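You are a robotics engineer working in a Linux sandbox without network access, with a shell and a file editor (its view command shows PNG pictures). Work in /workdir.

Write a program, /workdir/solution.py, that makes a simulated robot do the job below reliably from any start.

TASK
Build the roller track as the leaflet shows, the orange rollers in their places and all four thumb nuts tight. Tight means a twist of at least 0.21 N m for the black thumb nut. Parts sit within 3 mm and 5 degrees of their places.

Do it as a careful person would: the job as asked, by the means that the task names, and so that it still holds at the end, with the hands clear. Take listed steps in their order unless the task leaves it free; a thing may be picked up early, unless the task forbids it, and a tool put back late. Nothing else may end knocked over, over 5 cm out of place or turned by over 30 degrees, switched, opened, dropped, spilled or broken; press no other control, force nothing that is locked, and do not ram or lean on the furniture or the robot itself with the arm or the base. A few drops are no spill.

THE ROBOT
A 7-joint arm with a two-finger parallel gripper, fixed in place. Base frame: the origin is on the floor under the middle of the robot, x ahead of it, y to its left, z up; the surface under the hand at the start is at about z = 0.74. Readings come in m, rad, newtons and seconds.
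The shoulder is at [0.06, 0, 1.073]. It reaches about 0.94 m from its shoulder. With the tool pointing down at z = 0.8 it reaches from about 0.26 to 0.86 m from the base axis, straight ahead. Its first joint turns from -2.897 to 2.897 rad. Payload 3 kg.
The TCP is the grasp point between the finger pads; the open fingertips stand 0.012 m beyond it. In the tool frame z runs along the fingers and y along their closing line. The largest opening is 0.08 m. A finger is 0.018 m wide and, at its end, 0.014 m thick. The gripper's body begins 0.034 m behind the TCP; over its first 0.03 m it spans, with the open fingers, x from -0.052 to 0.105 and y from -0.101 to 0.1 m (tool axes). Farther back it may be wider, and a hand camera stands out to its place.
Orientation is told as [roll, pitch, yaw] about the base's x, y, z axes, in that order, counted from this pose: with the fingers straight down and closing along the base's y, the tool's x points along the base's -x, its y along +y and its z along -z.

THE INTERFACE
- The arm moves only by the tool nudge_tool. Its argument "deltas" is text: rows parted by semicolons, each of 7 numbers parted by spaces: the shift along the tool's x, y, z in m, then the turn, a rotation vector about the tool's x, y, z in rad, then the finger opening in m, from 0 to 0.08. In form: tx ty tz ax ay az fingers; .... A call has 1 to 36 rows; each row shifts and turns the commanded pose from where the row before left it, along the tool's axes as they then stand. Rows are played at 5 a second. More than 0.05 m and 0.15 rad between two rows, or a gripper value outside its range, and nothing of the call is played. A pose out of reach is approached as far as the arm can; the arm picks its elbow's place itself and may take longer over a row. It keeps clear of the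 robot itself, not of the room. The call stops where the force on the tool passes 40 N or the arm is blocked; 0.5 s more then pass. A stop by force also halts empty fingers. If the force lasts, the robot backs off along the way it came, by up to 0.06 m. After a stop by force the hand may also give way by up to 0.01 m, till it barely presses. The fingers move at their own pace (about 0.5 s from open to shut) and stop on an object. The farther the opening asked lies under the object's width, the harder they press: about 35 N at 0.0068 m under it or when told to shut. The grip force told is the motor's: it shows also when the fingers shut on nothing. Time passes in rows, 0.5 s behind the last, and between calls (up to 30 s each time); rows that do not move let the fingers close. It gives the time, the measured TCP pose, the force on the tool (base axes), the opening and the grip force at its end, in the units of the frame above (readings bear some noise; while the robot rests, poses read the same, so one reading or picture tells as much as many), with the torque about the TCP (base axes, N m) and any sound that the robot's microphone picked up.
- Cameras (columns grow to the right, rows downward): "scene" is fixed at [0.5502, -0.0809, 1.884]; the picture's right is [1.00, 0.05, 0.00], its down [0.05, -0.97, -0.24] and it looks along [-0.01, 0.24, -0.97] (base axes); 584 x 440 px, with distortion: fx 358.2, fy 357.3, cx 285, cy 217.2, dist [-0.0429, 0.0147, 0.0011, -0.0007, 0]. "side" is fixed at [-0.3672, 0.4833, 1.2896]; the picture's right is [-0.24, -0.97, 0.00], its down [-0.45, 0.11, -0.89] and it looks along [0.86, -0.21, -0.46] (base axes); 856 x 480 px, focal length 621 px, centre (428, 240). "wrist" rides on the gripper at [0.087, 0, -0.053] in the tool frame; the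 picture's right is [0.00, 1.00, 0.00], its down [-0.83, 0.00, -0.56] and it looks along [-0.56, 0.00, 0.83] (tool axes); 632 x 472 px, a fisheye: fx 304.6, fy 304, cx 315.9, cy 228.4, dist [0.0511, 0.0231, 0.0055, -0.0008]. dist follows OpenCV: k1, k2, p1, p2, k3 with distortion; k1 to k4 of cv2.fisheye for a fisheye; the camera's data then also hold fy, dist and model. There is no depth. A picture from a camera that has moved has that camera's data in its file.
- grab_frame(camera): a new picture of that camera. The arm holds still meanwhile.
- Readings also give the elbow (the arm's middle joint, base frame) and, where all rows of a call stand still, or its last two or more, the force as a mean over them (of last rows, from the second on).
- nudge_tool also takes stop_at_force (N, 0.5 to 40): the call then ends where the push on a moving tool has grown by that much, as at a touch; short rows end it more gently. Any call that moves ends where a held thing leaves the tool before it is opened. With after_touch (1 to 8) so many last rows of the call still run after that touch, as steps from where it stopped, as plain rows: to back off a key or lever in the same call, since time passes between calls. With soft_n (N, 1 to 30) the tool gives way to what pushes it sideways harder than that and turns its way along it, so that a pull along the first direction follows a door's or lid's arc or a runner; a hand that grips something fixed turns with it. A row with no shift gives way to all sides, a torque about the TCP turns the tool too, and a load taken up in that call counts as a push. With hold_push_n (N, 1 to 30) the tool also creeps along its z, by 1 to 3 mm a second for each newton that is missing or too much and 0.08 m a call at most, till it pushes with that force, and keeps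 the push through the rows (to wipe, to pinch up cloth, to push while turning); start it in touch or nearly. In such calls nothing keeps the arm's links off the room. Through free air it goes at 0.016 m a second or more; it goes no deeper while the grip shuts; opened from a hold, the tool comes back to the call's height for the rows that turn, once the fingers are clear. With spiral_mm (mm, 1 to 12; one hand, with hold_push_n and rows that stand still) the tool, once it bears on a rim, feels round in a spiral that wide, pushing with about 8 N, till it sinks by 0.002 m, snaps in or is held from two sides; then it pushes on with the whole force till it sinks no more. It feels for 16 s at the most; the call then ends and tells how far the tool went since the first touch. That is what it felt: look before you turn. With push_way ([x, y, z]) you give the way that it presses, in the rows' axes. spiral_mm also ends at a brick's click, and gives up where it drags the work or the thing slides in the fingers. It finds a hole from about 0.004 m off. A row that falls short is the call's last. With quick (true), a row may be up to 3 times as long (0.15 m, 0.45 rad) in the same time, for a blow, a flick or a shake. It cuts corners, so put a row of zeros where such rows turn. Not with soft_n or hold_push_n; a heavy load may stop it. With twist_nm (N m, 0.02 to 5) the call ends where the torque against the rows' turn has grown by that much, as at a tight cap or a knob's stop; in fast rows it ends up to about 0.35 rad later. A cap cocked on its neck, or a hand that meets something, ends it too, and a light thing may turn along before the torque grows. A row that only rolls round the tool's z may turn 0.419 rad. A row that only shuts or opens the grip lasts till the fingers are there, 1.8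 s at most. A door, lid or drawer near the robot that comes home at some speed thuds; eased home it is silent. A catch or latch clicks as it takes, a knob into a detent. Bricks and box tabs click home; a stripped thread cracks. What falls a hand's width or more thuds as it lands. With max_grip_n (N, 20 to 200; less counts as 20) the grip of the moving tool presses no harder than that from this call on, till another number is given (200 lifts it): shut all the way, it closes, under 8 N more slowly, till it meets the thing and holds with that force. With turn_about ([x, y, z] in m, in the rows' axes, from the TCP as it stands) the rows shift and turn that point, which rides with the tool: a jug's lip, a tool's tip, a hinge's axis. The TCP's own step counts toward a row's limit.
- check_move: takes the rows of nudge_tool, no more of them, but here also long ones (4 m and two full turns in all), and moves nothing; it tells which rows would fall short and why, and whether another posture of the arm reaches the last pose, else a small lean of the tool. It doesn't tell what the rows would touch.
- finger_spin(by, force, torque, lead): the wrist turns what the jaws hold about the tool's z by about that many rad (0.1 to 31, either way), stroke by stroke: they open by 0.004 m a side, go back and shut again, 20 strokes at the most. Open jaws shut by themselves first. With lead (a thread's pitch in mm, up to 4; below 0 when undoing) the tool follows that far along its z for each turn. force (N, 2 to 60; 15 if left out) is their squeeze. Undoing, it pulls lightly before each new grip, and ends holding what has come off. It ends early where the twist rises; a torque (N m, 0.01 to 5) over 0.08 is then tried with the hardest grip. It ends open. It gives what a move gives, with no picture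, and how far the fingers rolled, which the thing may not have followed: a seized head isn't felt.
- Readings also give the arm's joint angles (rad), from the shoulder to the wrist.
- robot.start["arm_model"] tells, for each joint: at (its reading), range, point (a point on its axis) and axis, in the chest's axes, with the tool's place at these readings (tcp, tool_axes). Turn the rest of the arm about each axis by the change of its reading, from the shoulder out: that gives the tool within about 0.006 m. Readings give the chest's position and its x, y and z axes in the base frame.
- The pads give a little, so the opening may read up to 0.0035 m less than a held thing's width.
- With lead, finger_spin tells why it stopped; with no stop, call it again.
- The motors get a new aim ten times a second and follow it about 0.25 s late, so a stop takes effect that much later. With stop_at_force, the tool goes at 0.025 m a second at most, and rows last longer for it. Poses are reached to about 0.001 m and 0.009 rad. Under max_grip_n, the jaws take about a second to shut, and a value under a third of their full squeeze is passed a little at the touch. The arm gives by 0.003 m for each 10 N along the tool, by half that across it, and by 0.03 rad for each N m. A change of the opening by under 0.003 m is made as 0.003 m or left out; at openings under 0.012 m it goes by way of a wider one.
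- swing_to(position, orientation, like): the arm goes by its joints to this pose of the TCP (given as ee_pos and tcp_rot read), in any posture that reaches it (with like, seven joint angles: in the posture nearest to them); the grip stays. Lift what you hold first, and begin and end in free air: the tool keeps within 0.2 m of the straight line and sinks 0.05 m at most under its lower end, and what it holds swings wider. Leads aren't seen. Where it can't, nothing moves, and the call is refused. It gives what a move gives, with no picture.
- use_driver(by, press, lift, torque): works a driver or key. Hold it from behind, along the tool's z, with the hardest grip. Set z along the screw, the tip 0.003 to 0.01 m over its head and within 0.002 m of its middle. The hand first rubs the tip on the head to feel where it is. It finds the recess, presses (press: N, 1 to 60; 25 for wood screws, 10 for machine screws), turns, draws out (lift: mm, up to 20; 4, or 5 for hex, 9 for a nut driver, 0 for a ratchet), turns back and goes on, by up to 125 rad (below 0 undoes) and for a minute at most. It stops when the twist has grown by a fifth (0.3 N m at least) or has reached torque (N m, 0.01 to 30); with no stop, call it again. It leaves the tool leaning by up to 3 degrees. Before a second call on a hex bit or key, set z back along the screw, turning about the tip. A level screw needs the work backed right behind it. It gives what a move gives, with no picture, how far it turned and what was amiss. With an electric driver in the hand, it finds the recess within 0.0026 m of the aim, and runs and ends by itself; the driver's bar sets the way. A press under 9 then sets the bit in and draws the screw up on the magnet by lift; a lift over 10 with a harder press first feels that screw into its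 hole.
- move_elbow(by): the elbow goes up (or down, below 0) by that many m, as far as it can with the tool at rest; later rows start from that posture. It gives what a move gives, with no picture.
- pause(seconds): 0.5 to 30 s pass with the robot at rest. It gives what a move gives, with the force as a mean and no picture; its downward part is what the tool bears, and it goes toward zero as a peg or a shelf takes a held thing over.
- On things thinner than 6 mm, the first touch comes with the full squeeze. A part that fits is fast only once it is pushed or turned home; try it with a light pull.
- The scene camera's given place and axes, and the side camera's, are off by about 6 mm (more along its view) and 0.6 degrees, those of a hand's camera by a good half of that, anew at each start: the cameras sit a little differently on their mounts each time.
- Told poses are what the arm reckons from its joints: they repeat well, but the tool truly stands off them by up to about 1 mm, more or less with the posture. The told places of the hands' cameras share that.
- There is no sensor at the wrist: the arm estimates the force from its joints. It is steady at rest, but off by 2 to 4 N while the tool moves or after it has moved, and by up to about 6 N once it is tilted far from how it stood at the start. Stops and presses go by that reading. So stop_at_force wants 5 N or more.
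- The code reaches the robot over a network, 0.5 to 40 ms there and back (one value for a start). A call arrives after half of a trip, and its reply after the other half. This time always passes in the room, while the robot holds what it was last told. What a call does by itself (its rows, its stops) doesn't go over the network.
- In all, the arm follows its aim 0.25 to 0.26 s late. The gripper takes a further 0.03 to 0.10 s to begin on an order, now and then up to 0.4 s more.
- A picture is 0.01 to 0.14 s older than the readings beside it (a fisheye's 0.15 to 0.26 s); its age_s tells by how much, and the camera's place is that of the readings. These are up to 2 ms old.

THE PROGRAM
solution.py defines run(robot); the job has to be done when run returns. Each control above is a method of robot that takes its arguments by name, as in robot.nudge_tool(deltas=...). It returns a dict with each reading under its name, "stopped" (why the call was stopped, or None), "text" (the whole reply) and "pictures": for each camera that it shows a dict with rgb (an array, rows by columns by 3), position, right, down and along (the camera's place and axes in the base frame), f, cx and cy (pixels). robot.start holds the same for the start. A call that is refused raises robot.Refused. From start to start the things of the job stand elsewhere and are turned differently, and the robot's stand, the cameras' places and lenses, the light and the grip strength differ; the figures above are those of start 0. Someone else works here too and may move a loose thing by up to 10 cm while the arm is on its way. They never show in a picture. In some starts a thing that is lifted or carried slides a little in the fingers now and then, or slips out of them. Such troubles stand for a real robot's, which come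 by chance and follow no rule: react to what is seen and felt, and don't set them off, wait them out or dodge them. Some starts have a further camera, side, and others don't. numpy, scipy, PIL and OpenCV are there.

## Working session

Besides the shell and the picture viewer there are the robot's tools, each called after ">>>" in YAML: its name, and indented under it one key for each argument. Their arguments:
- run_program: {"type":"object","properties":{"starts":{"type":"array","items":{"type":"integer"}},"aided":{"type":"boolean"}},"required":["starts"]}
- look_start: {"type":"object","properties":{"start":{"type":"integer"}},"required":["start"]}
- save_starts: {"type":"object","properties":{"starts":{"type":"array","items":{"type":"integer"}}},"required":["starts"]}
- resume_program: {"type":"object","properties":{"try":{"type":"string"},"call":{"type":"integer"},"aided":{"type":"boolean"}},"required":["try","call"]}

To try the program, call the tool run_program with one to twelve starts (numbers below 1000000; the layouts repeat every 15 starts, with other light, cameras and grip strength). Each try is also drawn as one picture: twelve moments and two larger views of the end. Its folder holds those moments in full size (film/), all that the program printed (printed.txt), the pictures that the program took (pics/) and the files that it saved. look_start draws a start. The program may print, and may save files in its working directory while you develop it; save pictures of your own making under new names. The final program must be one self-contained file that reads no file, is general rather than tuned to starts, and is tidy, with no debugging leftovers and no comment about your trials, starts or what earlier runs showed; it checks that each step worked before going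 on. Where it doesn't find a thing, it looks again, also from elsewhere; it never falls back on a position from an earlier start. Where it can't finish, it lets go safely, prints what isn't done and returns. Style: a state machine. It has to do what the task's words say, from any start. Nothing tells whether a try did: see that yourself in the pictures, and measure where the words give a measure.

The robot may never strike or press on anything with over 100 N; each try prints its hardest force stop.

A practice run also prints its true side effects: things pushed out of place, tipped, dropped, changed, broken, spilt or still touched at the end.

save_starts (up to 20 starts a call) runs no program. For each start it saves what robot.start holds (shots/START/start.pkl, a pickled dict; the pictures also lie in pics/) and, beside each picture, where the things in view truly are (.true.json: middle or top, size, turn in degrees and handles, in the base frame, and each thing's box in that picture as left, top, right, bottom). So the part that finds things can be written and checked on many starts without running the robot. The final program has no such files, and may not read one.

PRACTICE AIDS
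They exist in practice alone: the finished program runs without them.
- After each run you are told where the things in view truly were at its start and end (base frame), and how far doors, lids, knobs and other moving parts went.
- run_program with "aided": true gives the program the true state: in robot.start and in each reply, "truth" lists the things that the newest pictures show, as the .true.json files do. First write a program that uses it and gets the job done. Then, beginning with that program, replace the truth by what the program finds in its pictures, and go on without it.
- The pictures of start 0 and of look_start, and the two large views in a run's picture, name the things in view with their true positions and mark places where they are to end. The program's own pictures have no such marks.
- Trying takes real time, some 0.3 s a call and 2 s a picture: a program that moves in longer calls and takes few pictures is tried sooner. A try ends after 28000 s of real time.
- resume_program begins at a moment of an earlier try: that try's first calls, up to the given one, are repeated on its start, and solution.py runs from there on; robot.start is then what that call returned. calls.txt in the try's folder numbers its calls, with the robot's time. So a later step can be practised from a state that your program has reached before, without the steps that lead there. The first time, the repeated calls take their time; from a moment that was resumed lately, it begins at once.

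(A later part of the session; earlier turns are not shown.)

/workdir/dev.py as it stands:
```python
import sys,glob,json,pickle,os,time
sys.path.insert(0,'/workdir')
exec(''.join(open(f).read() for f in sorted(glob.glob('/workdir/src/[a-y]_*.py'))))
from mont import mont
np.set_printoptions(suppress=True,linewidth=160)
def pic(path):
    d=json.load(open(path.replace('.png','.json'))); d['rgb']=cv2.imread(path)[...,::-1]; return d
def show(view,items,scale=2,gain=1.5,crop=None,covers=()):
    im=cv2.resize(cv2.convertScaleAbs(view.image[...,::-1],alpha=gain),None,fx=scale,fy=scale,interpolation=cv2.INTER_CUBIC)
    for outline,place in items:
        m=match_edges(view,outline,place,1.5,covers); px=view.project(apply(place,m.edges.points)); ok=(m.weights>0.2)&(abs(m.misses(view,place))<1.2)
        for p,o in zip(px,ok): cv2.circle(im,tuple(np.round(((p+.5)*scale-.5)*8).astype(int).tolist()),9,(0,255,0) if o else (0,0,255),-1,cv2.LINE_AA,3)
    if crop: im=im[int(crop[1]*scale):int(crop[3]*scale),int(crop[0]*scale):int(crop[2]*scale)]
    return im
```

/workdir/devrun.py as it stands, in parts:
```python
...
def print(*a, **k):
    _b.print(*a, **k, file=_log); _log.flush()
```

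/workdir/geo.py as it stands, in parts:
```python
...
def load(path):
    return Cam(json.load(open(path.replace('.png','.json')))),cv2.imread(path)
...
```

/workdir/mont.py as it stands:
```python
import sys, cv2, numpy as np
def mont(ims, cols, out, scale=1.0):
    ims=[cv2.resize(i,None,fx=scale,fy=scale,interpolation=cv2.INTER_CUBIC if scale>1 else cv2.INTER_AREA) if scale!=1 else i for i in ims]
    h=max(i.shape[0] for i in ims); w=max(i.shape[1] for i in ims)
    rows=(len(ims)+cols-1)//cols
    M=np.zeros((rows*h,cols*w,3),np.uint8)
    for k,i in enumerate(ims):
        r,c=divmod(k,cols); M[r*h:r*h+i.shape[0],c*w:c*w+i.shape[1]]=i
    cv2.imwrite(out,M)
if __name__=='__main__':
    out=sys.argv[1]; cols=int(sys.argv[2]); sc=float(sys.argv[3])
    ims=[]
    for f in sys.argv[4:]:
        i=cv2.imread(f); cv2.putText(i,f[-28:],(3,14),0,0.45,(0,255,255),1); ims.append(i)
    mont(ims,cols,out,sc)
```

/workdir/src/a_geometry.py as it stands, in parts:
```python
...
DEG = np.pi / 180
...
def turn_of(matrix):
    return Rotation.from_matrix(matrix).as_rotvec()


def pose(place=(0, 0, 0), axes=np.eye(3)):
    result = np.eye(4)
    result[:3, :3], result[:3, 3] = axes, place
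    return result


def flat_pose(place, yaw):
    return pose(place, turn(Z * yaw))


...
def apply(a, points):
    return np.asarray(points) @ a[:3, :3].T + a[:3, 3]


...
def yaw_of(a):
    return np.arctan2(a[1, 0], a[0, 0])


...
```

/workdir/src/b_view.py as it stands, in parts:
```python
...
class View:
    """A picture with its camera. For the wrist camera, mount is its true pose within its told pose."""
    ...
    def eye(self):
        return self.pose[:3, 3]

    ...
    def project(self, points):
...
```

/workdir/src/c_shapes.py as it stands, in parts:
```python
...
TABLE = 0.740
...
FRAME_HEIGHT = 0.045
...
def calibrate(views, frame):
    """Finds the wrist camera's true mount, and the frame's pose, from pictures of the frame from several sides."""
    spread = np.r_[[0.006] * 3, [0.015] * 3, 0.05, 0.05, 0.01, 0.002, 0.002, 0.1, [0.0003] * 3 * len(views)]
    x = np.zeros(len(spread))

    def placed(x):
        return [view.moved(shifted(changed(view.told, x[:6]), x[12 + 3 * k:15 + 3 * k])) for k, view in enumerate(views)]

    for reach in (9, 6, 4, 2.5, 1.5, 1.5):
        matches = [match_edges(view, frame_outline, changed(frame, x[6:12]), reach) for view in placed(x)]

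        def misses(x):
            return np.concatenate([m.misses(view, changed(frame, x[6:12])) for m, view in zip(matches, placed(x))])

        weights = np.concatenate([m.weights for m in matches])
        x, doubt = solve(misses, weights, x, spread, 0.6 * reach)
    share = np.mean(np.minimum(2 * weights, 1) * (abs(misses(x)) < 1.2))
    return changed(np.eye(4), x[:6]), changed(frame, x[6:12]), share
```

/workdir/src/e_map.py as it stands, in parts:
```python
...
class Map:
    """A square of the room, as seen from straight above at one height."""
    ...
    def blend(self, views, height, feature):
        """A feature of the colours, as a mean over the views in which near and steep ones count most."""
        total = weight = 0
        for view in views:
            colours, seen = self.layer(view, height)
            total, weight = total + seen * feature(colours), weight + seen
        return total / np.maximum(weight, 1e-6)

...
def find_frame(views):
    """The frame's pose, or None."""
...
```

>>> run_program:
  starts: [8,9,10,11,12,13,14]

```text
start 8: the program ran to its end; ended at 31 s after 20 calls; force stops 0; side effects: none; picture: runs/014_start8/film.png
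truly, at the start (base frame, m): track frame middle [0.47, 0.395, 0.789], turned -46.0 degrees; grey track roller middle [0.07, 0.501, 0.766], turned 42.0 degrees; grey track roller middle [0.135, 0.561, 0.766], turned 42.0 degrees; grey track roller middle [0.168, 0.59, 0.766], turned 42.0 degrees; grey track roller middle [0.233, 0.65, 0.766], turned 42.0 degrees; orange brake roller middle [0.103, 0.531, 0.766], turned 42.0 degrees; grey track roller middle [0.265, 0.679, 0.766], turned 42.0 degrees; orange brake roller middle [0.2, 0.62, 0.766], turned 42.0 degrees; axle keeper middle [0.57, 0.168, 0.757], turned 40.0 degrees; yellow guide rail middle [0.635, 0.092, 0.76], turned 40.0 degrees; axle keeper middle [0.602, 0.13, 0.757], turned 40.0 degrees; yellow guide rail middle [0.667, 0.054, 0.76], turned 40.0 degrees; red end stop middle [0.702, 0.013, 0.784], turned 40.0 degrees; white spacer middle [0.232, 0.406, 0.751], turned 104.0 degrees; white spacer middle [0.284, 0.271, 0.759], turned 67.0 degrees; white spacer middle [0.305, 0.229, 0.759], turned 27.0 degrees
truly, at the end (base frame, m): track frame middle [0.47, 0.395, 0.789], turned -46.0 degrees; grey track roller middle [0.07, 0.501, 0.766], turned 42.0 degrees; grey track roller middle [0.135, 0.561, 0.766], turned 42.0 degrees; grey track roller middle [0.168, 0.59, 0.766], turned 42.0 degrees; grey track roller middle [0.233, 0.65, 0.766], turned 42.0 degrees; orange brake roller middle [0.103, 0.531, 0.766], turned 42.0 degrees; grey track roller middle [0.265, 0.679, 0.766], turned 42.0 degrees; orange brake roller middle [0.2, 0.62, 0.766], turned 42.0 degrees; axle keeper middle [0.57, 0.168, 0.757], turned 40.0 degrees; yellow guide rail middle [0.635, 0.092, 0.76], turned 40.0 degrees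; axle keeper middle [0.602, 0.13, 0.757], turned 40.0 degrees; yellow guide rail middle [0.667, 0.054, 0.76], turned 40.0 degrees; red end stop middle [0.702, 0.013, 0.784], turned 40.0 degrees; white spacer middle [0.232, 0.406, 0.751], turned 104.0 degrees; white spacer middle [0.284, 0.271, 0.759], turned 67.0 degrees; white spacer middle [0.305, 0.229, 0.759], turned 27.0 degrees

start 9: the program ran to its end; ended at 31 s after 20 calls; force stops 0; side effects: none; picture: runs/014_start9/film.png
truly, at the start (base frame, m): track frame middle [0.621, 0.329, 0.789], turned 142.0 degrees; grey track roller middle [0.253, 0.457, 0.766], turned 52.0 degrees; grey track roller middle [0.307, 0.527, 0.766], turned 52.0 degrees; grey track roller middle [0.334, 0.561, 0.766], turned 52.0 degrees; grey track roller middle [0.388, 0.631, 0.766], turned 52.0 degrees; orange brake roller middle [0.28, 0.492, 0.766], turned 52.0 degrees; grey track roller middle [0.415, 0.665, 0.766], turned 52.0 degrees; orange brake roller middle [0.361, 0.596, 0.766], turned 52.0 degrees; axle keeper middle [0.701, 0.105, 0.757], turned 45.0 degrees; yellow guide rail middle [0.772, 0.034, 0.76], turned 45.0 degrees; axle keeper middle [0.737, 0.069, 0.757], turned 45.0 degrees; yellow guide rail middle [0.911, -0.107, 0.746], turned -141.0 degrees; red end stop middle [0.845, -0.039, 0.784], turned 45.0 degrees; white spacer middle [0.382, 0.272, 0.759], turned -46.0 degrees; white spacer middle [0.545, 0.001, 0.751], turned -176.0 degrees; white spacer middle [0.445, 0.265, 0.751], turned 121.0 degrees
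truly, at the end (base frame, m): track frame middle [0.621, 0.329, 0.789], turned 142.0 degrees; grey track roller middle [0.253, 0.457, 0.766], turned 52.0 degrees; grey track roller middle [0.307, 0.527, 0.766], turned 52.0 degrees; grey track roller middle [0.334, 0.561, 0.766], turned 52.0 degrees; grey track roller middle [0.388, 0.631, 0.766], turned 52.0 degrees; orange brake roller middle [0.28, 0.492, 0.766], turned 52.0 degrees; grey track roller middle [0.415, 0.665, 0.766], turned 52.0 degrees; orange brake roller middle [0.361, 0.596, 0.766], turned 52.0 degrees; axle keeper middle [0.701, 0.105, 0.757], turned 45.0 degrees; yellow guide rail middle [0.772, 0.034, 0.76], turned 45.0 degrees; axle keeper middle [0.737, 0.069, 0.757], turned 45.0 degrees; yellow guide rail middle [0.911, -0.107, 0.746], turned -141.0 degrees; red end stop middle [0.845, -0.039, 0.784], turned 45.0 degrees; white spacer middle [0.382, 0.272, 0.759], turned -46.0 degrees; white spacer middle [0.545, 0.001, 0.751], turned -176.0 degrees; white spacer middle [0.445, 0.265, 0.751], turned 121.0 degrees

start 10: the program ran to its end; ended at 31 s after 20 calls; force stops 0; side effects: none; picture: runs/014_start10/film.png
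truly, at the start (base frame, m): track frame middle [0.648, 0.415, 0.789], turned -46.0 degrees; grey track roller middle [0.211, 0.554, 0.766], turned 32.0 degrees; grey track roller middle [0.286, 0.601, 0.766], turned 32.0 degrees; grey track roller middle [0.323, 0.624, 0.766], turned 32.0 degrees; grey track roller middle [0.397, 0.672, 0.766], turned 32.0 degrees; orange brake roller middle [0.248, 0.577, 0.766], turned 32.0 degrees; grey track roller middle [0.434, 0.695, 0.766], turned 32.0 degrees; orange brake roller middle [0.36, 0.648, 0.766], turned 32.0 degrees; axle keeper middle [0.796, 0.23, 0.757], turned 26.0 degrees; yellow guide rail middle [0.84, 0.14, 0.76], turned 26.0 degrees; axle keeper middle [0.818, 0.185, 0.757], turned 26.0 degrees; yellow guide rail middle [0.862, 0.095, 0.76], turned 26.0 degrees; red end stop middle [0.886, 0.048, 0.784], turned 26.0 degrees; white spacer middle [0.468, 0.377, 0.751], turned 106.0 degrees; white spacer middle [0.336, 0.376, 0.749], turned 126.0 degrees; white spacer middle [0.471, 0.535, 0.751], turned -147.0 degrees
truly, at the end (base frame, m): track frame middle [0.648, 0.415, 0.789], turned -46.0 degrees; grey track roller middle [0.211, 0.554, 0.766], turned 32.0 degrees; grey track roller middle [0.286, 0.601, 0.766], turned 32.0 degrees; grey track roller middle [0.323, 0.624, 0.766], turned 32.0 degrees; grey track roller middle [0.397, 0.672, 0.766], turned 32.0 degrees; orange brake roller middle [0.248, 0.577, 0.766], turned 32.0 degrees; grey track roller middle [0.434, 0.695, 0.766], turned 32.0 degrees; orange brake roller middle [0.36, 0.648, 0.766], turned 32.0 degrees; axle keeper middle [0.796, 0.23, 0.757], turned 26.0 degrees; yellow guide rail middle [0.84, 0.14, 0.76], turned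 26.0 degrees; axle keeper middle [0.818, 0.185, 0.757], turned 26.0 degrees; yellow guide rail middle [0.862, 0.095, 0.76], turned 26.0 degrees; red end stop middle [0.886, 0.048, 0.784], turned 26.0 degrees; white spacer middle [0.468, 0.377, 0.751], turned 106.0 degrees; white spacer middle [0.336, 0.376, 0.749], turned 126.0 degrees; white spacer middle [0.471, 0.535, 0.751], turned -147.0 degrees

start 11: the program ran to its end; ended at 31 s after 20 calls; force stops 0; side effects: none; picture: runs/014_start11/film.png
truly, at the start (base frame, m): track frame middle [0.558, 0.465, 0.789], turned -46.0 degrees; grey track roller middle [0.155, 0.622, 0.766], turned 40.0 degrees; grey track roller middle [0.223, 0.679, 0.766], turned 40.0 degrees; grey track roller middle [0.256, 0.707, 0.766], turned 40.0 degrees; grey track roller middle [0.323, 0.764, 0.766], turned 40.0 degrees; orange brake roller middle [0.189, 0.65, 0.766], turned 40.0 degrees; grey track roller middle [0.357, 0.792, 0.766], turned 40.0 degrees; orange brake roller middle [0.29, 0.736, 0.766], turned 40.0 degrees; axle keeper middle [0.648, 0.243, 0.757], turned 44.0 degrees; yellow guide rail middle [0.717, 0.17, 0.76], turned 44.0 degrees; axle keeper middle [0.683, 0.207, 0.757], turned 44.0 degrees; yellow guide rail middle [0.759, 0.138, 0.76], turned -140.0 degrees; red end stop middle [0.789, 0.096, 0.784], turned 44.0 degrees; white spacer middle [0.429, 0.252, 0.759], turned 133.0 degrees; white spacer middle [0.297, 0.33, 0.751], turned 156.0 degrees; white spacer middle [0.545, 0.068, 0.751], turned 157.0 degrees
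truly, at the end (base frame, m): track frame middle [0.558, 0.465, 0.789], turned -46.0 degrees; grey track roller middle [0.155, 0.622, 0.766], turned 40.0 degrees; grey track roller middle [0.223, 0.679, 0.766], turned 40.0 degrees; grey track roller middle [0.256, 0.707, 0.766], turned 40.0 degrees; grey track roller middle [0.323, 0.764, 0.766], turned 40.0 degrees; orange brake roller middle [0.189, 0.65, 0.766], turned 40.0 degrees; grey track roller middle [0.357, 0.792, 0.766], turned 40.0 degrees; orange brake roller middle [0.29, 0.736, 0.766], turned 40.0 degrees; axle keeper middle [0.648, 0.243, 0.757], turned 44.0 degrees; yellow guide rail middle [0.717, 0.17, 0.76], turned 44.0 degrees; axle keeper middle [0.683, 0.207, 0.757], turned 44.0 degrees; yellow guide rail middle [0.759, 0.138, 0.76], turned -140.0 degrees; red end stop middle [0.789, 0.096, 0.784], turned 44.0 degrees; white spacer middle [0.429, 0.252, 0.759], turned 133.0 degrees; white spacer middle [0.297, 0.33, 0.751], turned 156.0 degrees; white spacer middle [0.545, 0.068, 0.751], turned 157.0 degrees

start 12: the program ran to its end; ended at 34 s after 22 calls; force stops 0; side effects: none; picture: runs/014_start12/film.png
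truly, at the start (base frame, m): track frame middle [0.529, 0.399, 0.789], turned 145.0 degrees; grey track roller middle [0.22, 0.563, 0.766], turned 57.0 degrees; grey track roller middle [0.269, 0.636, 0.766], turned 57.0 degrees; grey track roller middle [0.293, 0.673, 0.766], turned 57.0 degrees; grey track roller middle [0.342, 0.746, 0.766], turned 57.0 degrees; orange brake roller middle [0.245, 0.6, 0.766], turned 57.0 degrees; grey track roller middle [0.366, 0.783, 0.766], turned 57.0 degrees; orange brake roller middle [0.317, 0.71, 0.766], turned 57.0 degrees; axle keeper middle [0.641, 0.132, 0.757], turned 66.0 degrees; yellow guide rail middle [0.732, 0.092, 0.76], turned 66.0 degrees; axle keeper middle [0.686, 0.112, 0.757], turned 66.0 degrees; yellow guide rail middle [0.778, 0.072, 0.76], turned 66.0 degrees; red end stop middle [0.826, 0.05, 0.784], turned 66.0 degrees; white spacer middle [0.302, 0.252, 0.751], turned 2.0 degrees; white spacer middle [0.181, 0.466, 0.751], turned 20.0 degrees; white spacer middle [0.465, 0.091, 0.751], turned 12.0 degrees
truly, at the end (base frame, m): track frame middle [0.529, 0.399, 0.789], turned 145.0 degrees; grey track roller middle [0.22, 0.563, 0.766], turned 57.0 degrees; grey track roller middle [0.269, 0.636, 0.766], turned 57.0 degrees; grey track roller middle [0.293, 0.673, 0.766], turned 57.0 degrees; grey track roller middle [0.342, 0.746, 0.766], turned 57.0 degrees; orange brake roller middle [0.245, 0.6, 0.766], turned 57.0 degrees; grey track roller middle [0.366, 0.783, 0.766], turned 57.0 degrees; orange brake roller middle [0.317, 0.71, 0.766], turned 57.0 degrees; axle keeper middle [0.641, 0.132, 0.757], turned 66.0 degrees; yellow guide rail middle [0.732, 0.092, 0.76], turned 66.0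 degrees; axle keeper middle [0.686, 0.112, 0.757], turned 66.0 degrees; yellow guide rail middle [0.778, 0.072, 0.76], turned 66.0 degrees; red end stop middle [0.826, 0.05, 0.784], turned 66.0 degrees; white spacer middle [0.302, 0.252, 0.751], turned 2.0 degrees; white spacer middle [0.181, 0.466, 0.751], turned 20.0 degrees; white spacer middle [0.465, 0.091, 0.751], turned 12.0 degrees

start 13: the program ran to its end; ended at 34 s after 22 calls; force stops 0; side effects: none; picture: runs/014_start13/film.png
truly, at the start (base frame, m): track frame middle [0.572, 0.368, 0.789], turned -40.0 degrees; grey track roller middle [0.185, 0.452, 0.766], turned 51.0 degrees; grey track roller middle [0.241, 0.52, 0.766], turned 51.0 degrees; grey track roller middle [0.269, 0.554, 0.766], turned 51.0 degrees; grey track roller middle [0.325, 0.622, 0.766], turned 51.0 degrees; orange brake roller middle [0.213, 0.486, 0.766], turned 51.0 degrees; grey track roller middle [0.353, 0.656, 0.766], turned 51.0 degrees; orange brake roller middle [0.297, 0.588, 0.766], turned 51.0 degrees; axle keeper middle [0.807, 0.204, 0.757], turned 30.0 degrees; yellow guide rail middle [0.856, 0.117, 0.76], turned 30.0 degrees; axle keeper middle [0.832, 0.161, 0.757], turned 30.0 degrees; yellow guide rail middle [0.881, 0.074, 0.76], turned 30.0 degrees; red end stop middle [0.908, 0.028, 0.784], turned 30.0 degrees; white spacer middle [0.111, 0.433, 0.751], turned -120.0 degrees; white spacer middle [0.516, 0.037, 0.751], turned -41.0 degrees; white spacer middle [0.274, 0.269, 0.751], turned 159.0 degrees
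truly, at the end (base frame, m): track frame middle [0.572, 0.368, 0.789], turned -40.0 degrees; grey track roller middle [0.185, 0.452, 0.766], turned 51.0 degrees; grey track roller middle [0.241, 0.52, 0.766], turned 51.0 degrees; grey track roller middle [0.269, 0.554, 0.766], turned 51.0 degrees; grey track roller middle [0.325, 0.622, 0.766], turned 51.0 degrees; orange brake roller middle [0.213, 0.486, 0.766], turned 51.0 degrees; grey track roller middle [0.353, 0.656, 0.766], turned 51.0 degrees; orange brake roller middle [0.297, 0.588, 0.766], turned 51.0 degrees; axle keeper middle [0.807, 0.204, 0.757], turned 30.0 degrees; yellow guide rail middle [0.856, 0.117, 0.76], turned 30.0 degrees; axle keeper middle [0.832, 0.161, 0.757], turned 30.0 degrees; yellow guide rail middle [0.881, 0.074, 0.76], turned 30.0 degrees; red end stop middle [0.908, 0.028, 0.784], turned 30.0 degrees; white spacer middle [0.111, 0.433, 0.751], turned -120.0 degrees; white spacer middle [0.516, 0.037, 0.751], turned -41.0 degrees; white spacer middle [0.274, 0.269, 0.751], turned 159.0 degrees

start 14: the program ran to its end; ended at 31 s after 20 calls; force stops 0; side effects: none; picture: runs/014_start14/film.png
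truly, at the start (base frame, m): track frame middle [0.573, 0.361, 0.789], turned -50.0 degrees; grey track roller middle [0.154, 0.465, 0.766], turned 35.0 degrees; grey track roller middle [0.226, 0.516, 0.766], turned 35.0 degrees; grey track roller middle [0.262, 0.542, 0.766], turned 35.0 degrees; grey track roller middle [0.334, 0.593, 0.766], turned 35.0 degrees; orange brake roller middle [0.19, 0.491, 0.766], turned 35.0 degrees; grey track roller middle [0.37, 0.618, 0.766], turned 35.0 degrees; orange brake roller middle [0.298, 0.567, 0.766], turned 35.0 degrees; axle keeper middle [0.686, 0.128, 0.757], turned 45.0 degrees; yellow guide rail middle [0.756, 0.057, 0.76], turned 45.0 degrees; axle keeper middle [0.721, 0.092, 0.757], turned 45.0 degrees; yellow guide rail middle [0.792, 0.022, 0.76], turned 45.0 degrees; red end stop middle [0.829, -0.016, 0.784], turned 45.0 degrees; white spacer middle [0.5, 0.199, 0.751], turned -163.0 degrees; white spacer middle [0.291, 0.306, 0.759], turned -9.0 degrees; white spacer middle [0.538, 0.158, 0.751], turned 93.0 degrees
truly, at the end (base frame, m): track frame middle [0.573, 0.361, 0.789], turned -50.0 degrees; grey track roller middle [0.154, 0.465, 0.766], turned 35.0 degrees; grey track roller middle [0.226, 0.516, 0.766], turned 35.0 degrees; grey track roller middle [0.262, 0.542, 0.766], turned 35.0 degrees; grey track roller middle [0.334, 0.593, 0.766], turned 35.0 degrees; orange brake roller middle [0.19, 0.491, 0.766], turned 35.0 degrees; grey track roller middle [0.37, 0.618, 0.766], turned 35.0 degrees; orange brake roller middle [0.298, 0.567, 0.766], turned 35.0 degrees; axle keeper middle [0.686, 0.128, 0.757], turned 45.0 degrees; yellow guide rail middle [0.756, 0.057, 0.76], turned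 45.0 degrees; axle keeper middle [0.721, 0.092, 0.757], turned 45.0 degrees; yellow guide rail middle [0.792, 0.022, 0.76], turned 45.0 degrees; red end stop middle [0.829, -0.016, 0.784], turned 45.0 degrees; white spacer middle [0.5, 0.199, 0.751], turned -163.0 degrees; white spacer middle [0.291, 0.306, 0.759], turned -9.0 degrees; white spacer middle [0.538, 0.158, 0.751], turned 93.0 degrees
```

```bash
cd /workdir; ls runs/014_start8 runs/014_start8/pics; python3 mont.py v/a.png 4 0.78 runs/013_start1/pics/*wrist.png
```

```text
runs/014_start8:
calls.txt
film
film.png
log.txt
pics
printed.txt
solution.py

runs/014_start8/pics:
000_scene.json
000_scene.png
000_side.json
000_side.png
000_wrist.json
000_wrist.png
003_wrist.json
003_wrist.png
005_wrist.json
005_wrist.png
007_wrist.json
007_wrist.png
010_wrist.json
010_wrist.png
012_wrist.json
012_wrist.png
014_wrist.json
014_wrist.png
017_wrist.json
017_wrist.png
019_wrist.json
019_wrist.png
022_wrist.json
022_wrist.png
024_wrist.json
024_wrist.png
```

View /workdir/v/a.png

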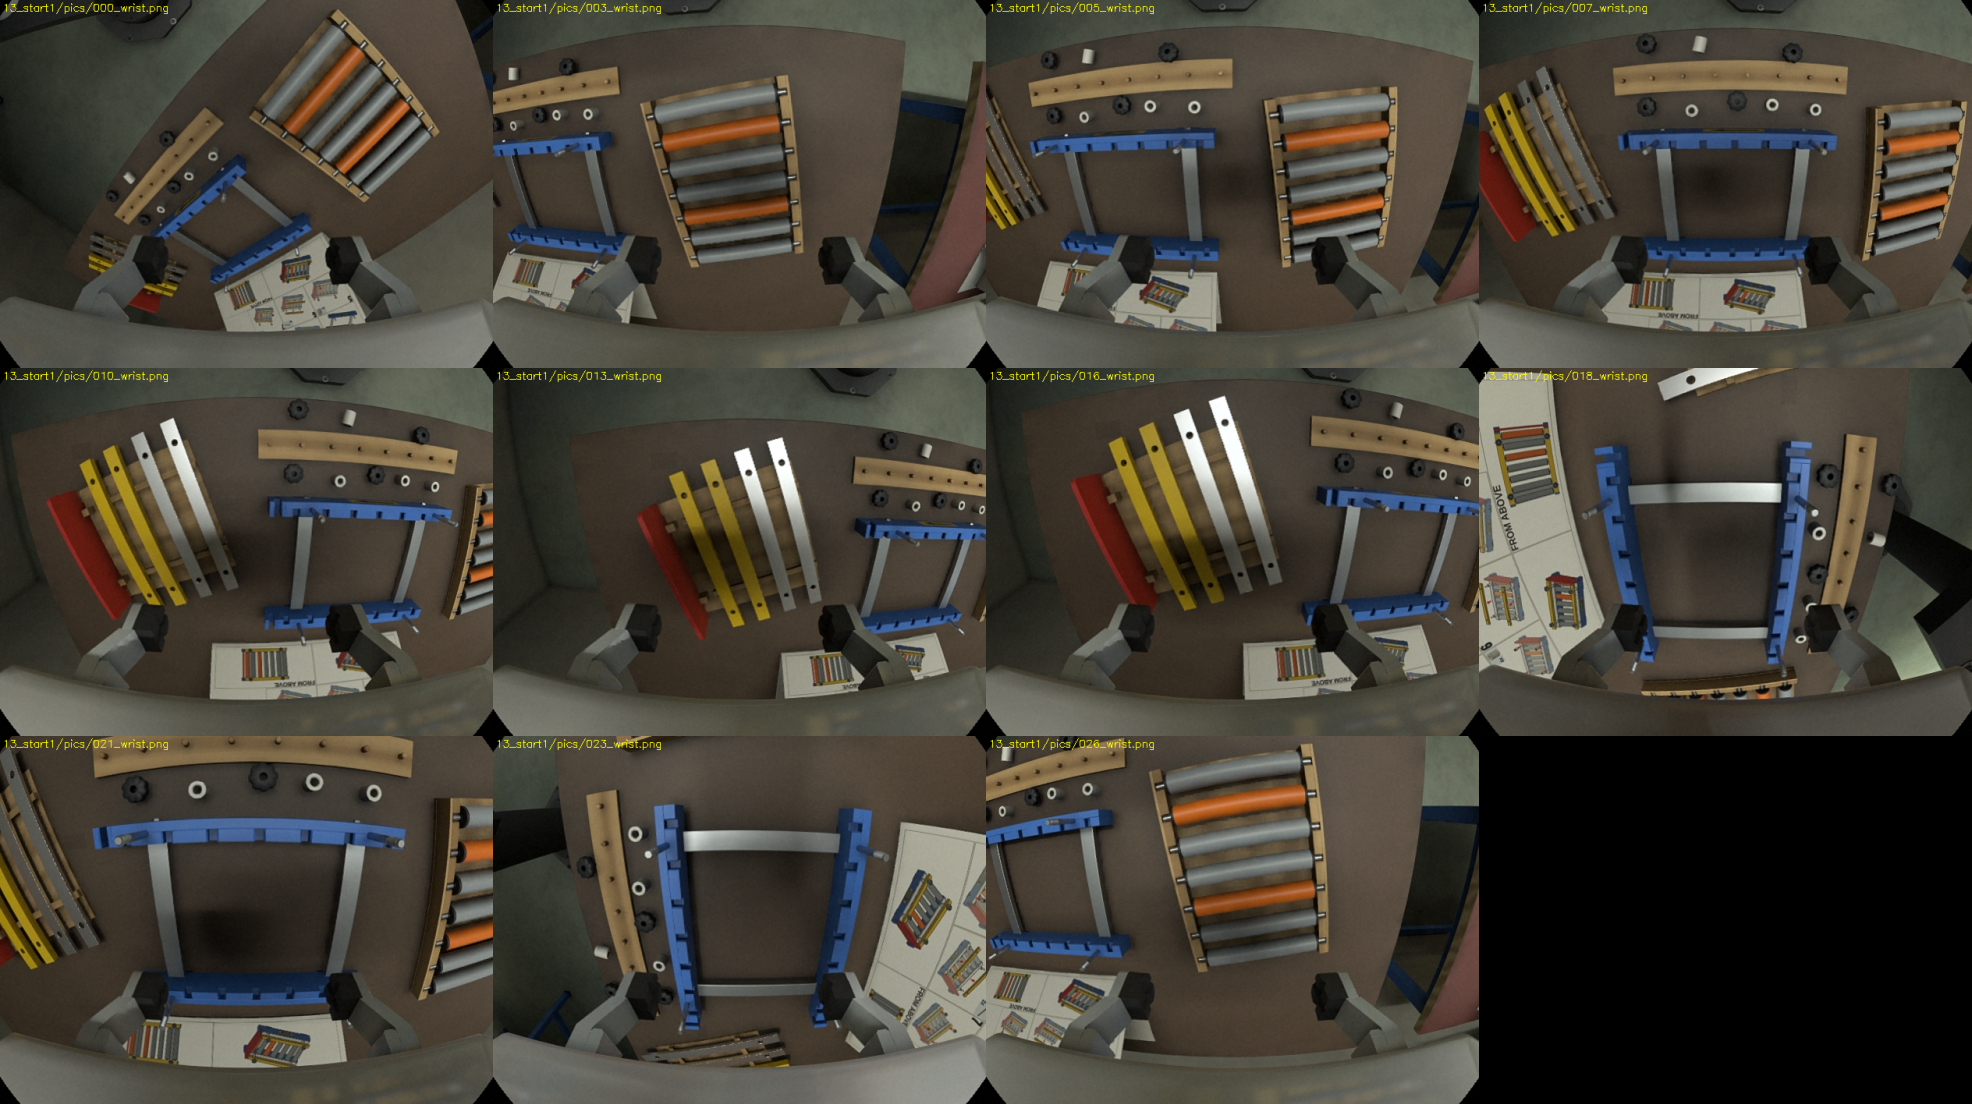

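```bash
cd /workdir && cat > sv.py <<'E'
from dev import *
def run_dir(s): return f'runs/013_start{s}' if s<8 else f'runs/014_start{s}'
def truth_of(s): return json.load(open(f'shots/{s}/pics/000_scene.true.json'))['things']
def views_of(s,mount=np.eye(4)): return [View(pic(p),mount,0.08) for p in sorted(glob.glob(run_dir(s)+'/pics/*wrist.png'))]
def cal_of(s):
    d=np.load(f'v/cal{s}.npz'); return d['M'],d['G']
if __name__=='__main__':
  for s in range(15):
    vs=views_of(s); f=find_frame(vs[:1]); t0=time.time()
    g=flat_pose([*f.pose[:2,3],TABLE+FRAME_HEIGHT],yaw_of(f.pose))
    M,G,sh=calibrate(vs[1:],g)
    M2,G2,sh2=calibrate([vs[i] for i in (2,3,4,7,8,9)],g)
    M3,G3,sh3=calibrate([vs[i] for i in (1,2,3,4,5,7,9)],g)
    fr=truth_of(s)[0]
    print(s,'M',(M[:3,3]*1e3).round(1),(turn_of(M[:3,:3])/DEG).round(2),'G-true',((G[:3,3]-[*fr['centre'][:2],.785])*1e3).round(1),(turn_of(G[:3,:3]@flat_pose(Z,fr['yaw']*DEG)[:3,:3].T)/DEG).round(2),'%.2f'%sh,
      '| dM',((M2-M)[:3,3]*1e3).round(1),((M3-M)[:3,3]*1e3).round(1),'%.0fs'%(time.time()-t0))
    np.savez(f'v/cal{s}.npz',M=M,G=G)
E
python3 sv.py
```

```text
0 M [ 1.3 -2.4 -2.1] [-0.07  0.    0.45] G-true [ 0.5 -0.1  0.8] [ 0.05 -0.08  0.39] 0.96 | dM [-0.2 -0.8  1.4] [-0.1 -1.4  3. ] 2s
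1 M [ 0.1  0.1 -4.7] [ 0.02 -0.01 -0.15] G-true [ 0.4  0.9 -5.1] [ 0.04 -0.05 -0.48] 0.94 | dM [ 0.2 -0.1  0.1] [ 0.4 -0.9  2.4] 2s
2 M [ 2.7 -3.   2.4] [ 0.75 -0.43  0.16] G-true [-0.  -0.1 -5.2] [-0.08  0.01  0.03] 0.93 | dM [-0.1  0.3 -0.8] [-0.   0.4 -1.6] 2s
3 M [0.7 0.6 0.4] [-0.02 -0.05  0.2 ] G-true [ 0.4  0.  -5.6] [-0.03 -0.06 -0.21] 0.98 | dM [-0.1  0.1 -0.1] [-0.1 -0.5  0.9] 2s
4 M [ 1.9 -0.1 -1.7] [-0.12  0.07  0.18] G-true [ 0.4 -0.2 -7. ] [ 0.05 -0.04  0.29] 0.94 | dM [-0.1 -0.8  1.3] [ 0.1 -1.   2.1] 2s
5 M [-1.5  1.2  1.9] [-0.31  0.08  0.04] G-true [ 0.6 -0.9 -1.5] [0.01 0.03 0.45] 0.95 | dM [ 0.1  0.1 -0.5] [-0.1 -0.2  0.4] 2s
6 M [4.9 2.  1. ] [-0.16  0.11  0.01] G-true [-0.3 -0.3  0.1] [ 0.08 -0.04  0.01] 0.94 | dM [-0.3 -0.1  0.2] [ 0.1 -0.9  2.3] 2s
7 M [ 1.8 -1.3  1. ] [-0.15  0.1  -0.19] G-true [ 0.5  0.2 -0.4] [ 0.11 -0.07 -0.58] 0.95 | dM [-0.1  0.2 -0.5] [ 0.  -0.6  1.3] 2s
8 M [-6.   1.6  6.1] [0.3  0.17 0.44] G-true [1.1 0.3 0.5] [ 0.08 -0.09  0.08] 0.96 | dM [ 0.2 -0.1 -0.4] [-0.   0.1 -0.9] 2s
9 M [ 3.1 -0.5 -0.6] [-0.14  0.34 -0.11] G-true [ 0.3  0.8 -0.8] [ 0.12 -0.14  0.27] 0.97 | dM [-0.2 -0.4  0.4] [ 0.  -0.8  1.5] 2s
10 M [ 3.7  2.8 -2.7] [-0.25  0.19  0.25] G-true [ 0.  -0.8 -3.4] [ 0.07 -0.09 -0.1 ] 0.94 | dM [ 0.1 -0.2  0.3] [ 0.1 -1.3  3. ] 2s
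11 M [ 0.6 -2.6  3.3] [-0.03  0.03  0.05] G-true [ 0.3 -0.2  0.1] [ 0.02 -0.07 -0.43] 0.95 | dM [-0.1 -0.  -0. ] [-0.1 -0.2  0.4] 2s
12 M [-0.2  0.6  3.3] [ 0.15 -0.2   0.07] G-true [ 0.3  0.6 -3.5] [-0.03 -0.01  0.38] 0.96 | dM [-0.2  0.1 -0.6] [-0.2 -0.1  0.1] 2s
13 M [1.5 3.6 3.5] [-0.36 -0.11 -0.13] G-true [-0.8 -0.7 -0.8] [ 0.03 -0.03  0.02] 0.95 | dM [ 0.1 -0.1 -0.1] [-0.  -0.7  1.8] 2s
14 M [ 0.6  0.6 -2. ] [-0.14 -0.14  0.01] G-true [ 0.7  0.5 -0.6] [ 0.08 -0.04 -0.42] 0.95 | dM [-0.4 -0.7  1.5] [-0.1 -0.9  1.9] 2s
```

```bash
cd /workdir && python3 - <<'E'
import pickle,numpy as np
for s in (0,1,2,3,4,9,20):
    d=pickle.load(open(f'shots/{s}/start.pkl','rb'))
    print(s,[k for k in d if k not in('pictures','text')] if s==0 else '', d.get('chest position',d.get('chest_position')), [np.round(j['point'],3).tolist() for j in (d['arm_model']['joints'] if 'joints' in d['arm_model'] else list(d['arm_model'].values())[0]['joints'])[:2]])
E
sed -i 's/0.05, 0.05, 0.01, 0.002, 0.002, 0.1, \[0.0003\]/0.05, 0.05, 0.00003, 0.002, 0.002, 0.1, [0.0003]/' src/c_shapes.py; python3 sv.py
cat > t4.py <<'E'
from sv import *
ims=[]
for s in range(15):
    M,G=cal_of(s); v=views_of(s,M)[8]
    ys,xs=np.meshgrid(np.arange(-0.06,0.06,0.0002),np.arange(-0.015,0.02,0.0002))
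    P=np.dstack([xs,ys,np.full_like(xs,0.0)+0.004]); P=np.dstack([np.full_like(xs,0.009),ys,-xs])
    px=v.project(apply(v.tool,P)).astype(np.float32)
    im=cv2.convertScaleAbs(cv2.remap(v.image,px[...,0],px[...,1],cv2.INTER_CUBIC)[...,::-1],alpha=2.5)
    for y in (-.04,.04): im[:,int((y+.06)/.0002)]=(0,255,0)
    im[int((0.015-.012)/.0002)]=(0,255,0)
    ims.append(np.hstack([im[:110,:150],im[:110,-150:]]))
mont(ims,3,'v/a.png',2)
E
python3 t4.py
```

```text
0 M [ 1.3 -2.8 -1.4] [-0.08  0.    0.45] G-true [ 0.5 -0.1  0. ] [ 0.05 -0.08  0.39] 0.95 | dM [-0.2 -0.2  0.1] [-0.1 -0.2  0.2] 2s
1 M [ 0.1  2.2 -9.4] [ 0.04 -0.01 -0.15] G-true [ 0.5  0.9 -0. ] [ 0.03 -0.05 -0.48] 0.94 | dM [ 0.1 -0.   0.1] [0.5 0.2 0. ] 2s
2 M [ 2.7 -0.8 -2.3] [ 0.77 -0.43  0.16] G-true [ 0.  -0.1 -0. ] [-0.07  0.01  0.03] 0.94 | dM [-0.2 -0.2  0.3] [-0.  -0.4  0.1] 2s
3 M [ 0.7  3.  -4.7] [ 0.01 -0.04  0.2 ] G-true [ 0.4  0.1 -0. ] [-0.03 -0.03 -0.21] 0.98 | dM [-0.2 -0.   0.2] [-0.2 -0.2  0.2] 2s
4 M [ 2.   2.8 -8.1] [-0.09  0.06  0.18] G-true [ 0.4 -0.1 -0. ] [ 0.03 -0.03  0.28] 0.94 | dM [-0.  -0.2  0.1] [ 0.1 -0.2  0.2] 2s
5 M [-1.5  1.8  0.5] [-0.31  0.08  0.04] G-true [ 0.6 -0.9 -0. ] [0.01 0.03 0.45] 0.95 | dM [ 0.1 -0.2  0.2] [-0.1 -0.1  0.1] 2s
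6 M [4.9 1.9 1.2] [-0.16  0.11  0.01] G-true [-0.3 -0.3  0. ] [ 0.08 -0.04  0.01] 0.94 | dM [-0.3 -0.   0.2] [ 0.1 -0.1  0.2] 2s
7 M [ 1.8 -1.1  0.7] [-0.15  0.1  -0.19] G-true [ 0.5  0.2 -0. ] [ 0.1  -0.07 -0.58] 0.95 | dM [-0.1 -0.   0.1] [ 0.  -0.1  0.2] 2s
8 M [-6.   1.4  6.5] [0.3  0.17 0.44] G-true [1.1 0.3 0. ] [ 0.08 -0.1   0.08] 0.96 | dM [ 0.1 -0.4  0.2] [ 0.  -0.3  0.1] 2s
9 M [ 3.1 -0.2 -1.4] [-0.14  0.34 -0.11] G-true [ 0.3  0.8 -0. ] [ 0.11 -0.14  0.27] 0.97 | dM [-0.2 -0.3  0.2] [ 0.  -0.3  0.3] 2s
10 M [ 3.7  4.3 -5.8] [-0.23  0.19  0.25] G-true [ 0.1 -0.8 -0. ] [ 0.05 -0.09 -0.1 ] 0.94 | dM [ 0.1 -0.1  0.1] [ 0.1 -0.   0.2] 2s
11 M [ 0.6 -2.6  3.4] [-0.03  0.03  0.05] G-true [ 0.3 -0.2  0. ] [ 0.02 -0.07 -0.43] 0.95 | dM [-0.1 -0.1  0.2] [-0.1 -0.2  0.2] 2s
12 M [-0.2  2.   0.1] [ 0.16 -0.21  0.07] G-true [ 0.3  0.7 -0. ] [-0.04 -0.01  0.38] 0.96 | dM [-0.2 -0.3  0.3] [-0.3 -0.1 -0. ] 2s
13 M [1.5 3.9 2.8] [-0.36 -0.11 -0.13] G-true [-0.8 -0.7 -0. ] [ 0.02 -0.02  0.02] 0.95 | dM [ 0.1 -0.1  0. ] [-0.   0.   0.1] 2s
14 M [ 0.6  0.9 -2.5] [-0.14 -0.14  0.01] G-true [ 0.7  0.5 -0. ] [ 0.08 -0.04 -0.42] 0.95 | dM [-0.4 -0.   0.1] [-0.1 -0.1  0. ] 2sTraceback (most recent call last):
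  File "<stdin>", line 4, in <module>
TypeError: list indices must be integers or slices, not str
```

View /workdir/v/a.png

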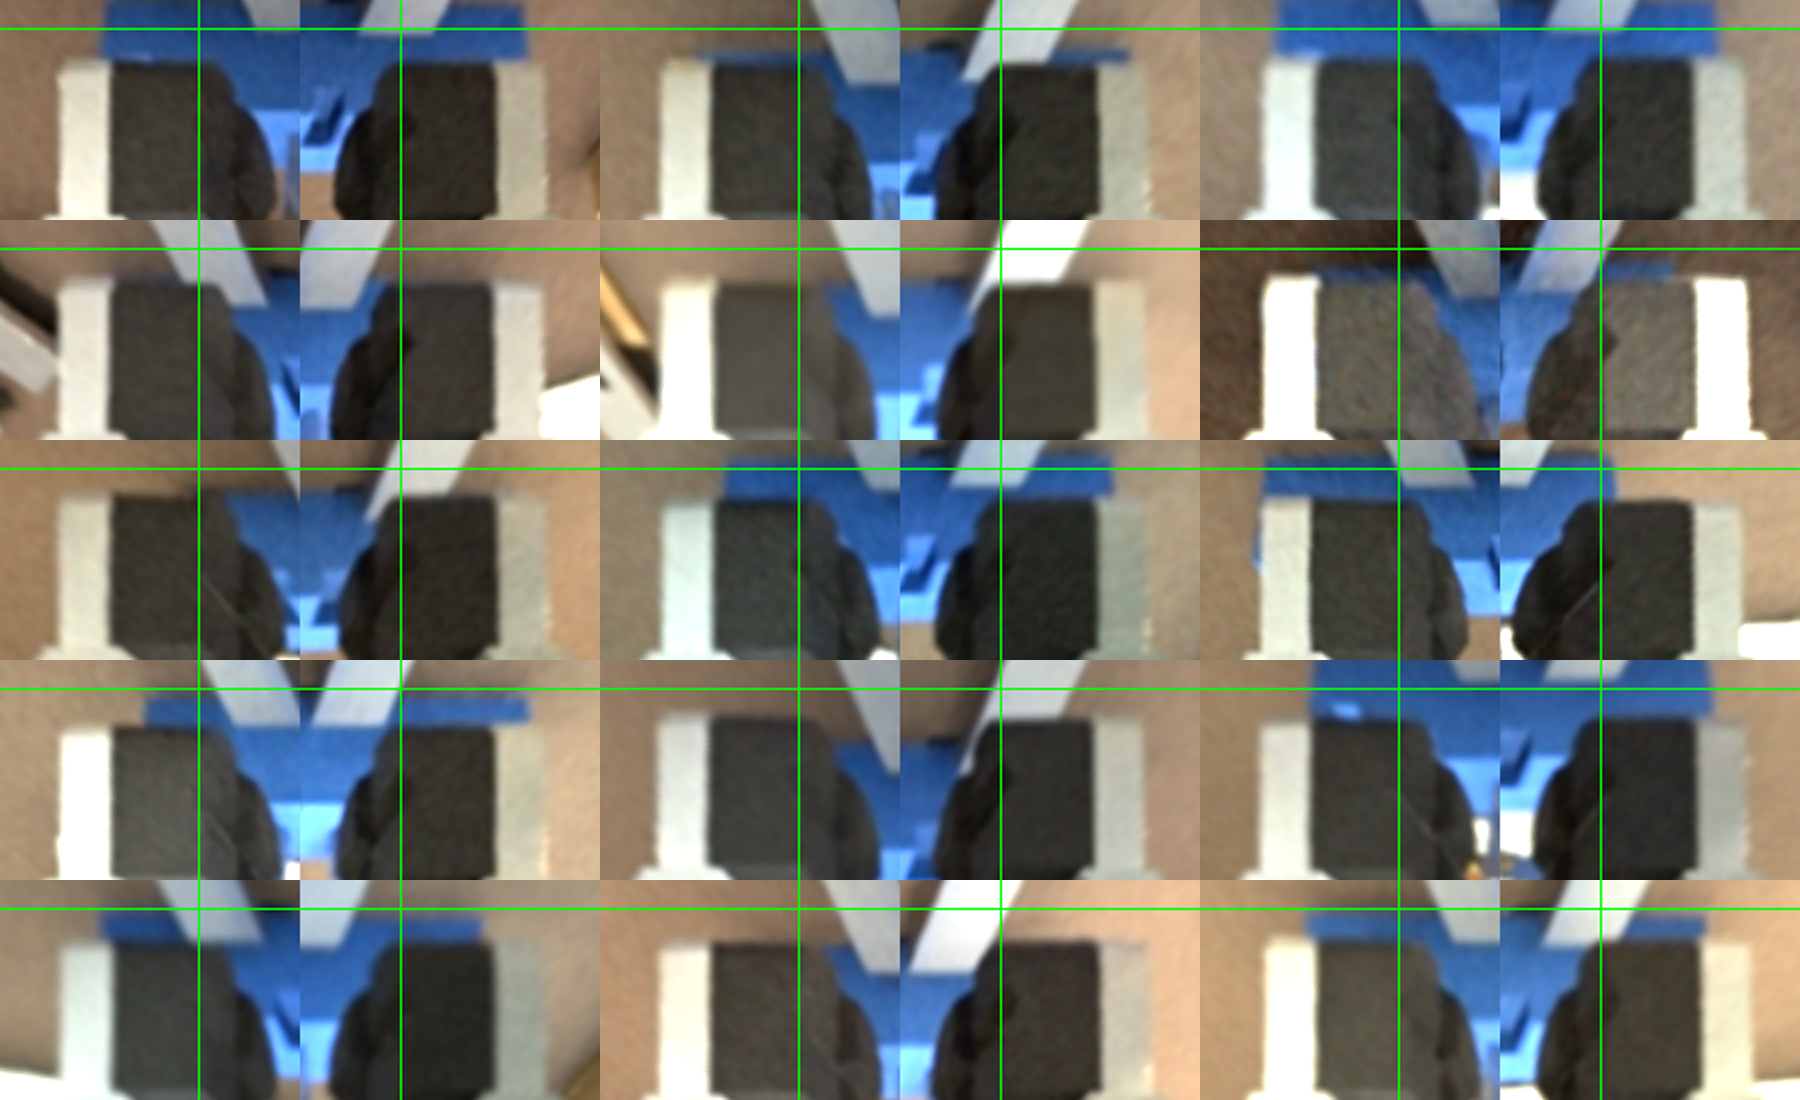

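```bash
cd /workdir && python3 - <<'E'
import pickle,numpy as np
for s in (0,1,2,3,4,9,20):
    d=pickle.load(open(f'shots/{s}/start.pkl','rb'))
    if s==0: print(list(d), str(d['arm_model'])[:600])
    print(s,[ (k,v) for k,v in d.items() if 'chest' in k and 'pos' in k])
E
cat > t5.py <<'E'
from sv import *
ims=[]
for s in map(int,sys.argv[1:]):
    M,G=cal_of(s); vs=views_of(s,M)[1:]
    ch=Map(G[:3,3],0.7,0.002)
    rgb=np.dstack([ch.blend(vs,0.76,lambda c:c[...,k]) for k in (2,1,0)])
    ang=yaw_of(G); ang+=np.pi*(np.cross(G[:3,0],G[:3,3])[2]<0)
    R=cv2.getRotationMatrix2D((350,350),ang/DEG,1); rgb=cv2.warpAffine(rgb,R,(701,701))[::-1]
    ims.append(cv2.convertScaleAbs(rgb[210:520],alpha=1.4))
mont(ims,3,'v/a.png',0.95)
E
python3 t5.py 0 1 2 3 4 5 6 7 8 9 10 11 12 13 14
```

```text
['stopped', 'text', 'time_s', 'ee_pos', 'tcp_rot', 'force', 'wrist_torque', 'width', 'grasp_force', 'joint angles', 'elbow', 'chest position', 'chest axes', 'pictures', 'arm_model'] {'at': [0.45553, -0.60842, 0.02025, 2.75483, 0.01344, 0.99466, 0.46373], 'range': [[-2.86234, 2.86234], [-1.72788, 1.72788], [-2.86234, 2.86234], [0.10472, 3.03687], [-2.86234, 2.86234], [-0.57596, 3.12414], [-3.64774, 2.07694]], 'point': [[0.06, 0.0, 0.0], [0.06, 0.0, 0.0], [-0.1022, -0.0795, 0.2593], [-0.0422, -0.0482, 0.3064], [0.2854, 0.1173, 0.1666], [0.2854, 0.1173, 0.1666], [0.3642, 0.1568, 0.0597]], 'axis': [[0.0, 0.0, 1.0], [-0.44, 0.898, 0.0], [-0.5133, -0.2515, 0.8205], [-0.4549, 0.8905, -0.0116], [0.7499, 0.376, -0.5443], [-0.4484, 0.8939, -0.0003], [0.0007, 0.0, -1.0]], 'slides': 
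0 [('chest position', [0.0001, 0.0001, 1.0729])]
1 [('chest position', [0.0001, -0.0, 1.073])]
2 [('chest position', [-0.0002, 0.0001, 1.073])]
3 [('chest position', [-0.0001, 0.0002, 1.0729])]
4 [('chest position', [-0.0001, 0.0, 1.073])]
9 [('chest position', [-0.0001, 0.0001, 1.0729])]
20 [('chest position', [-0.0001, -0.0, 1.073])]
```

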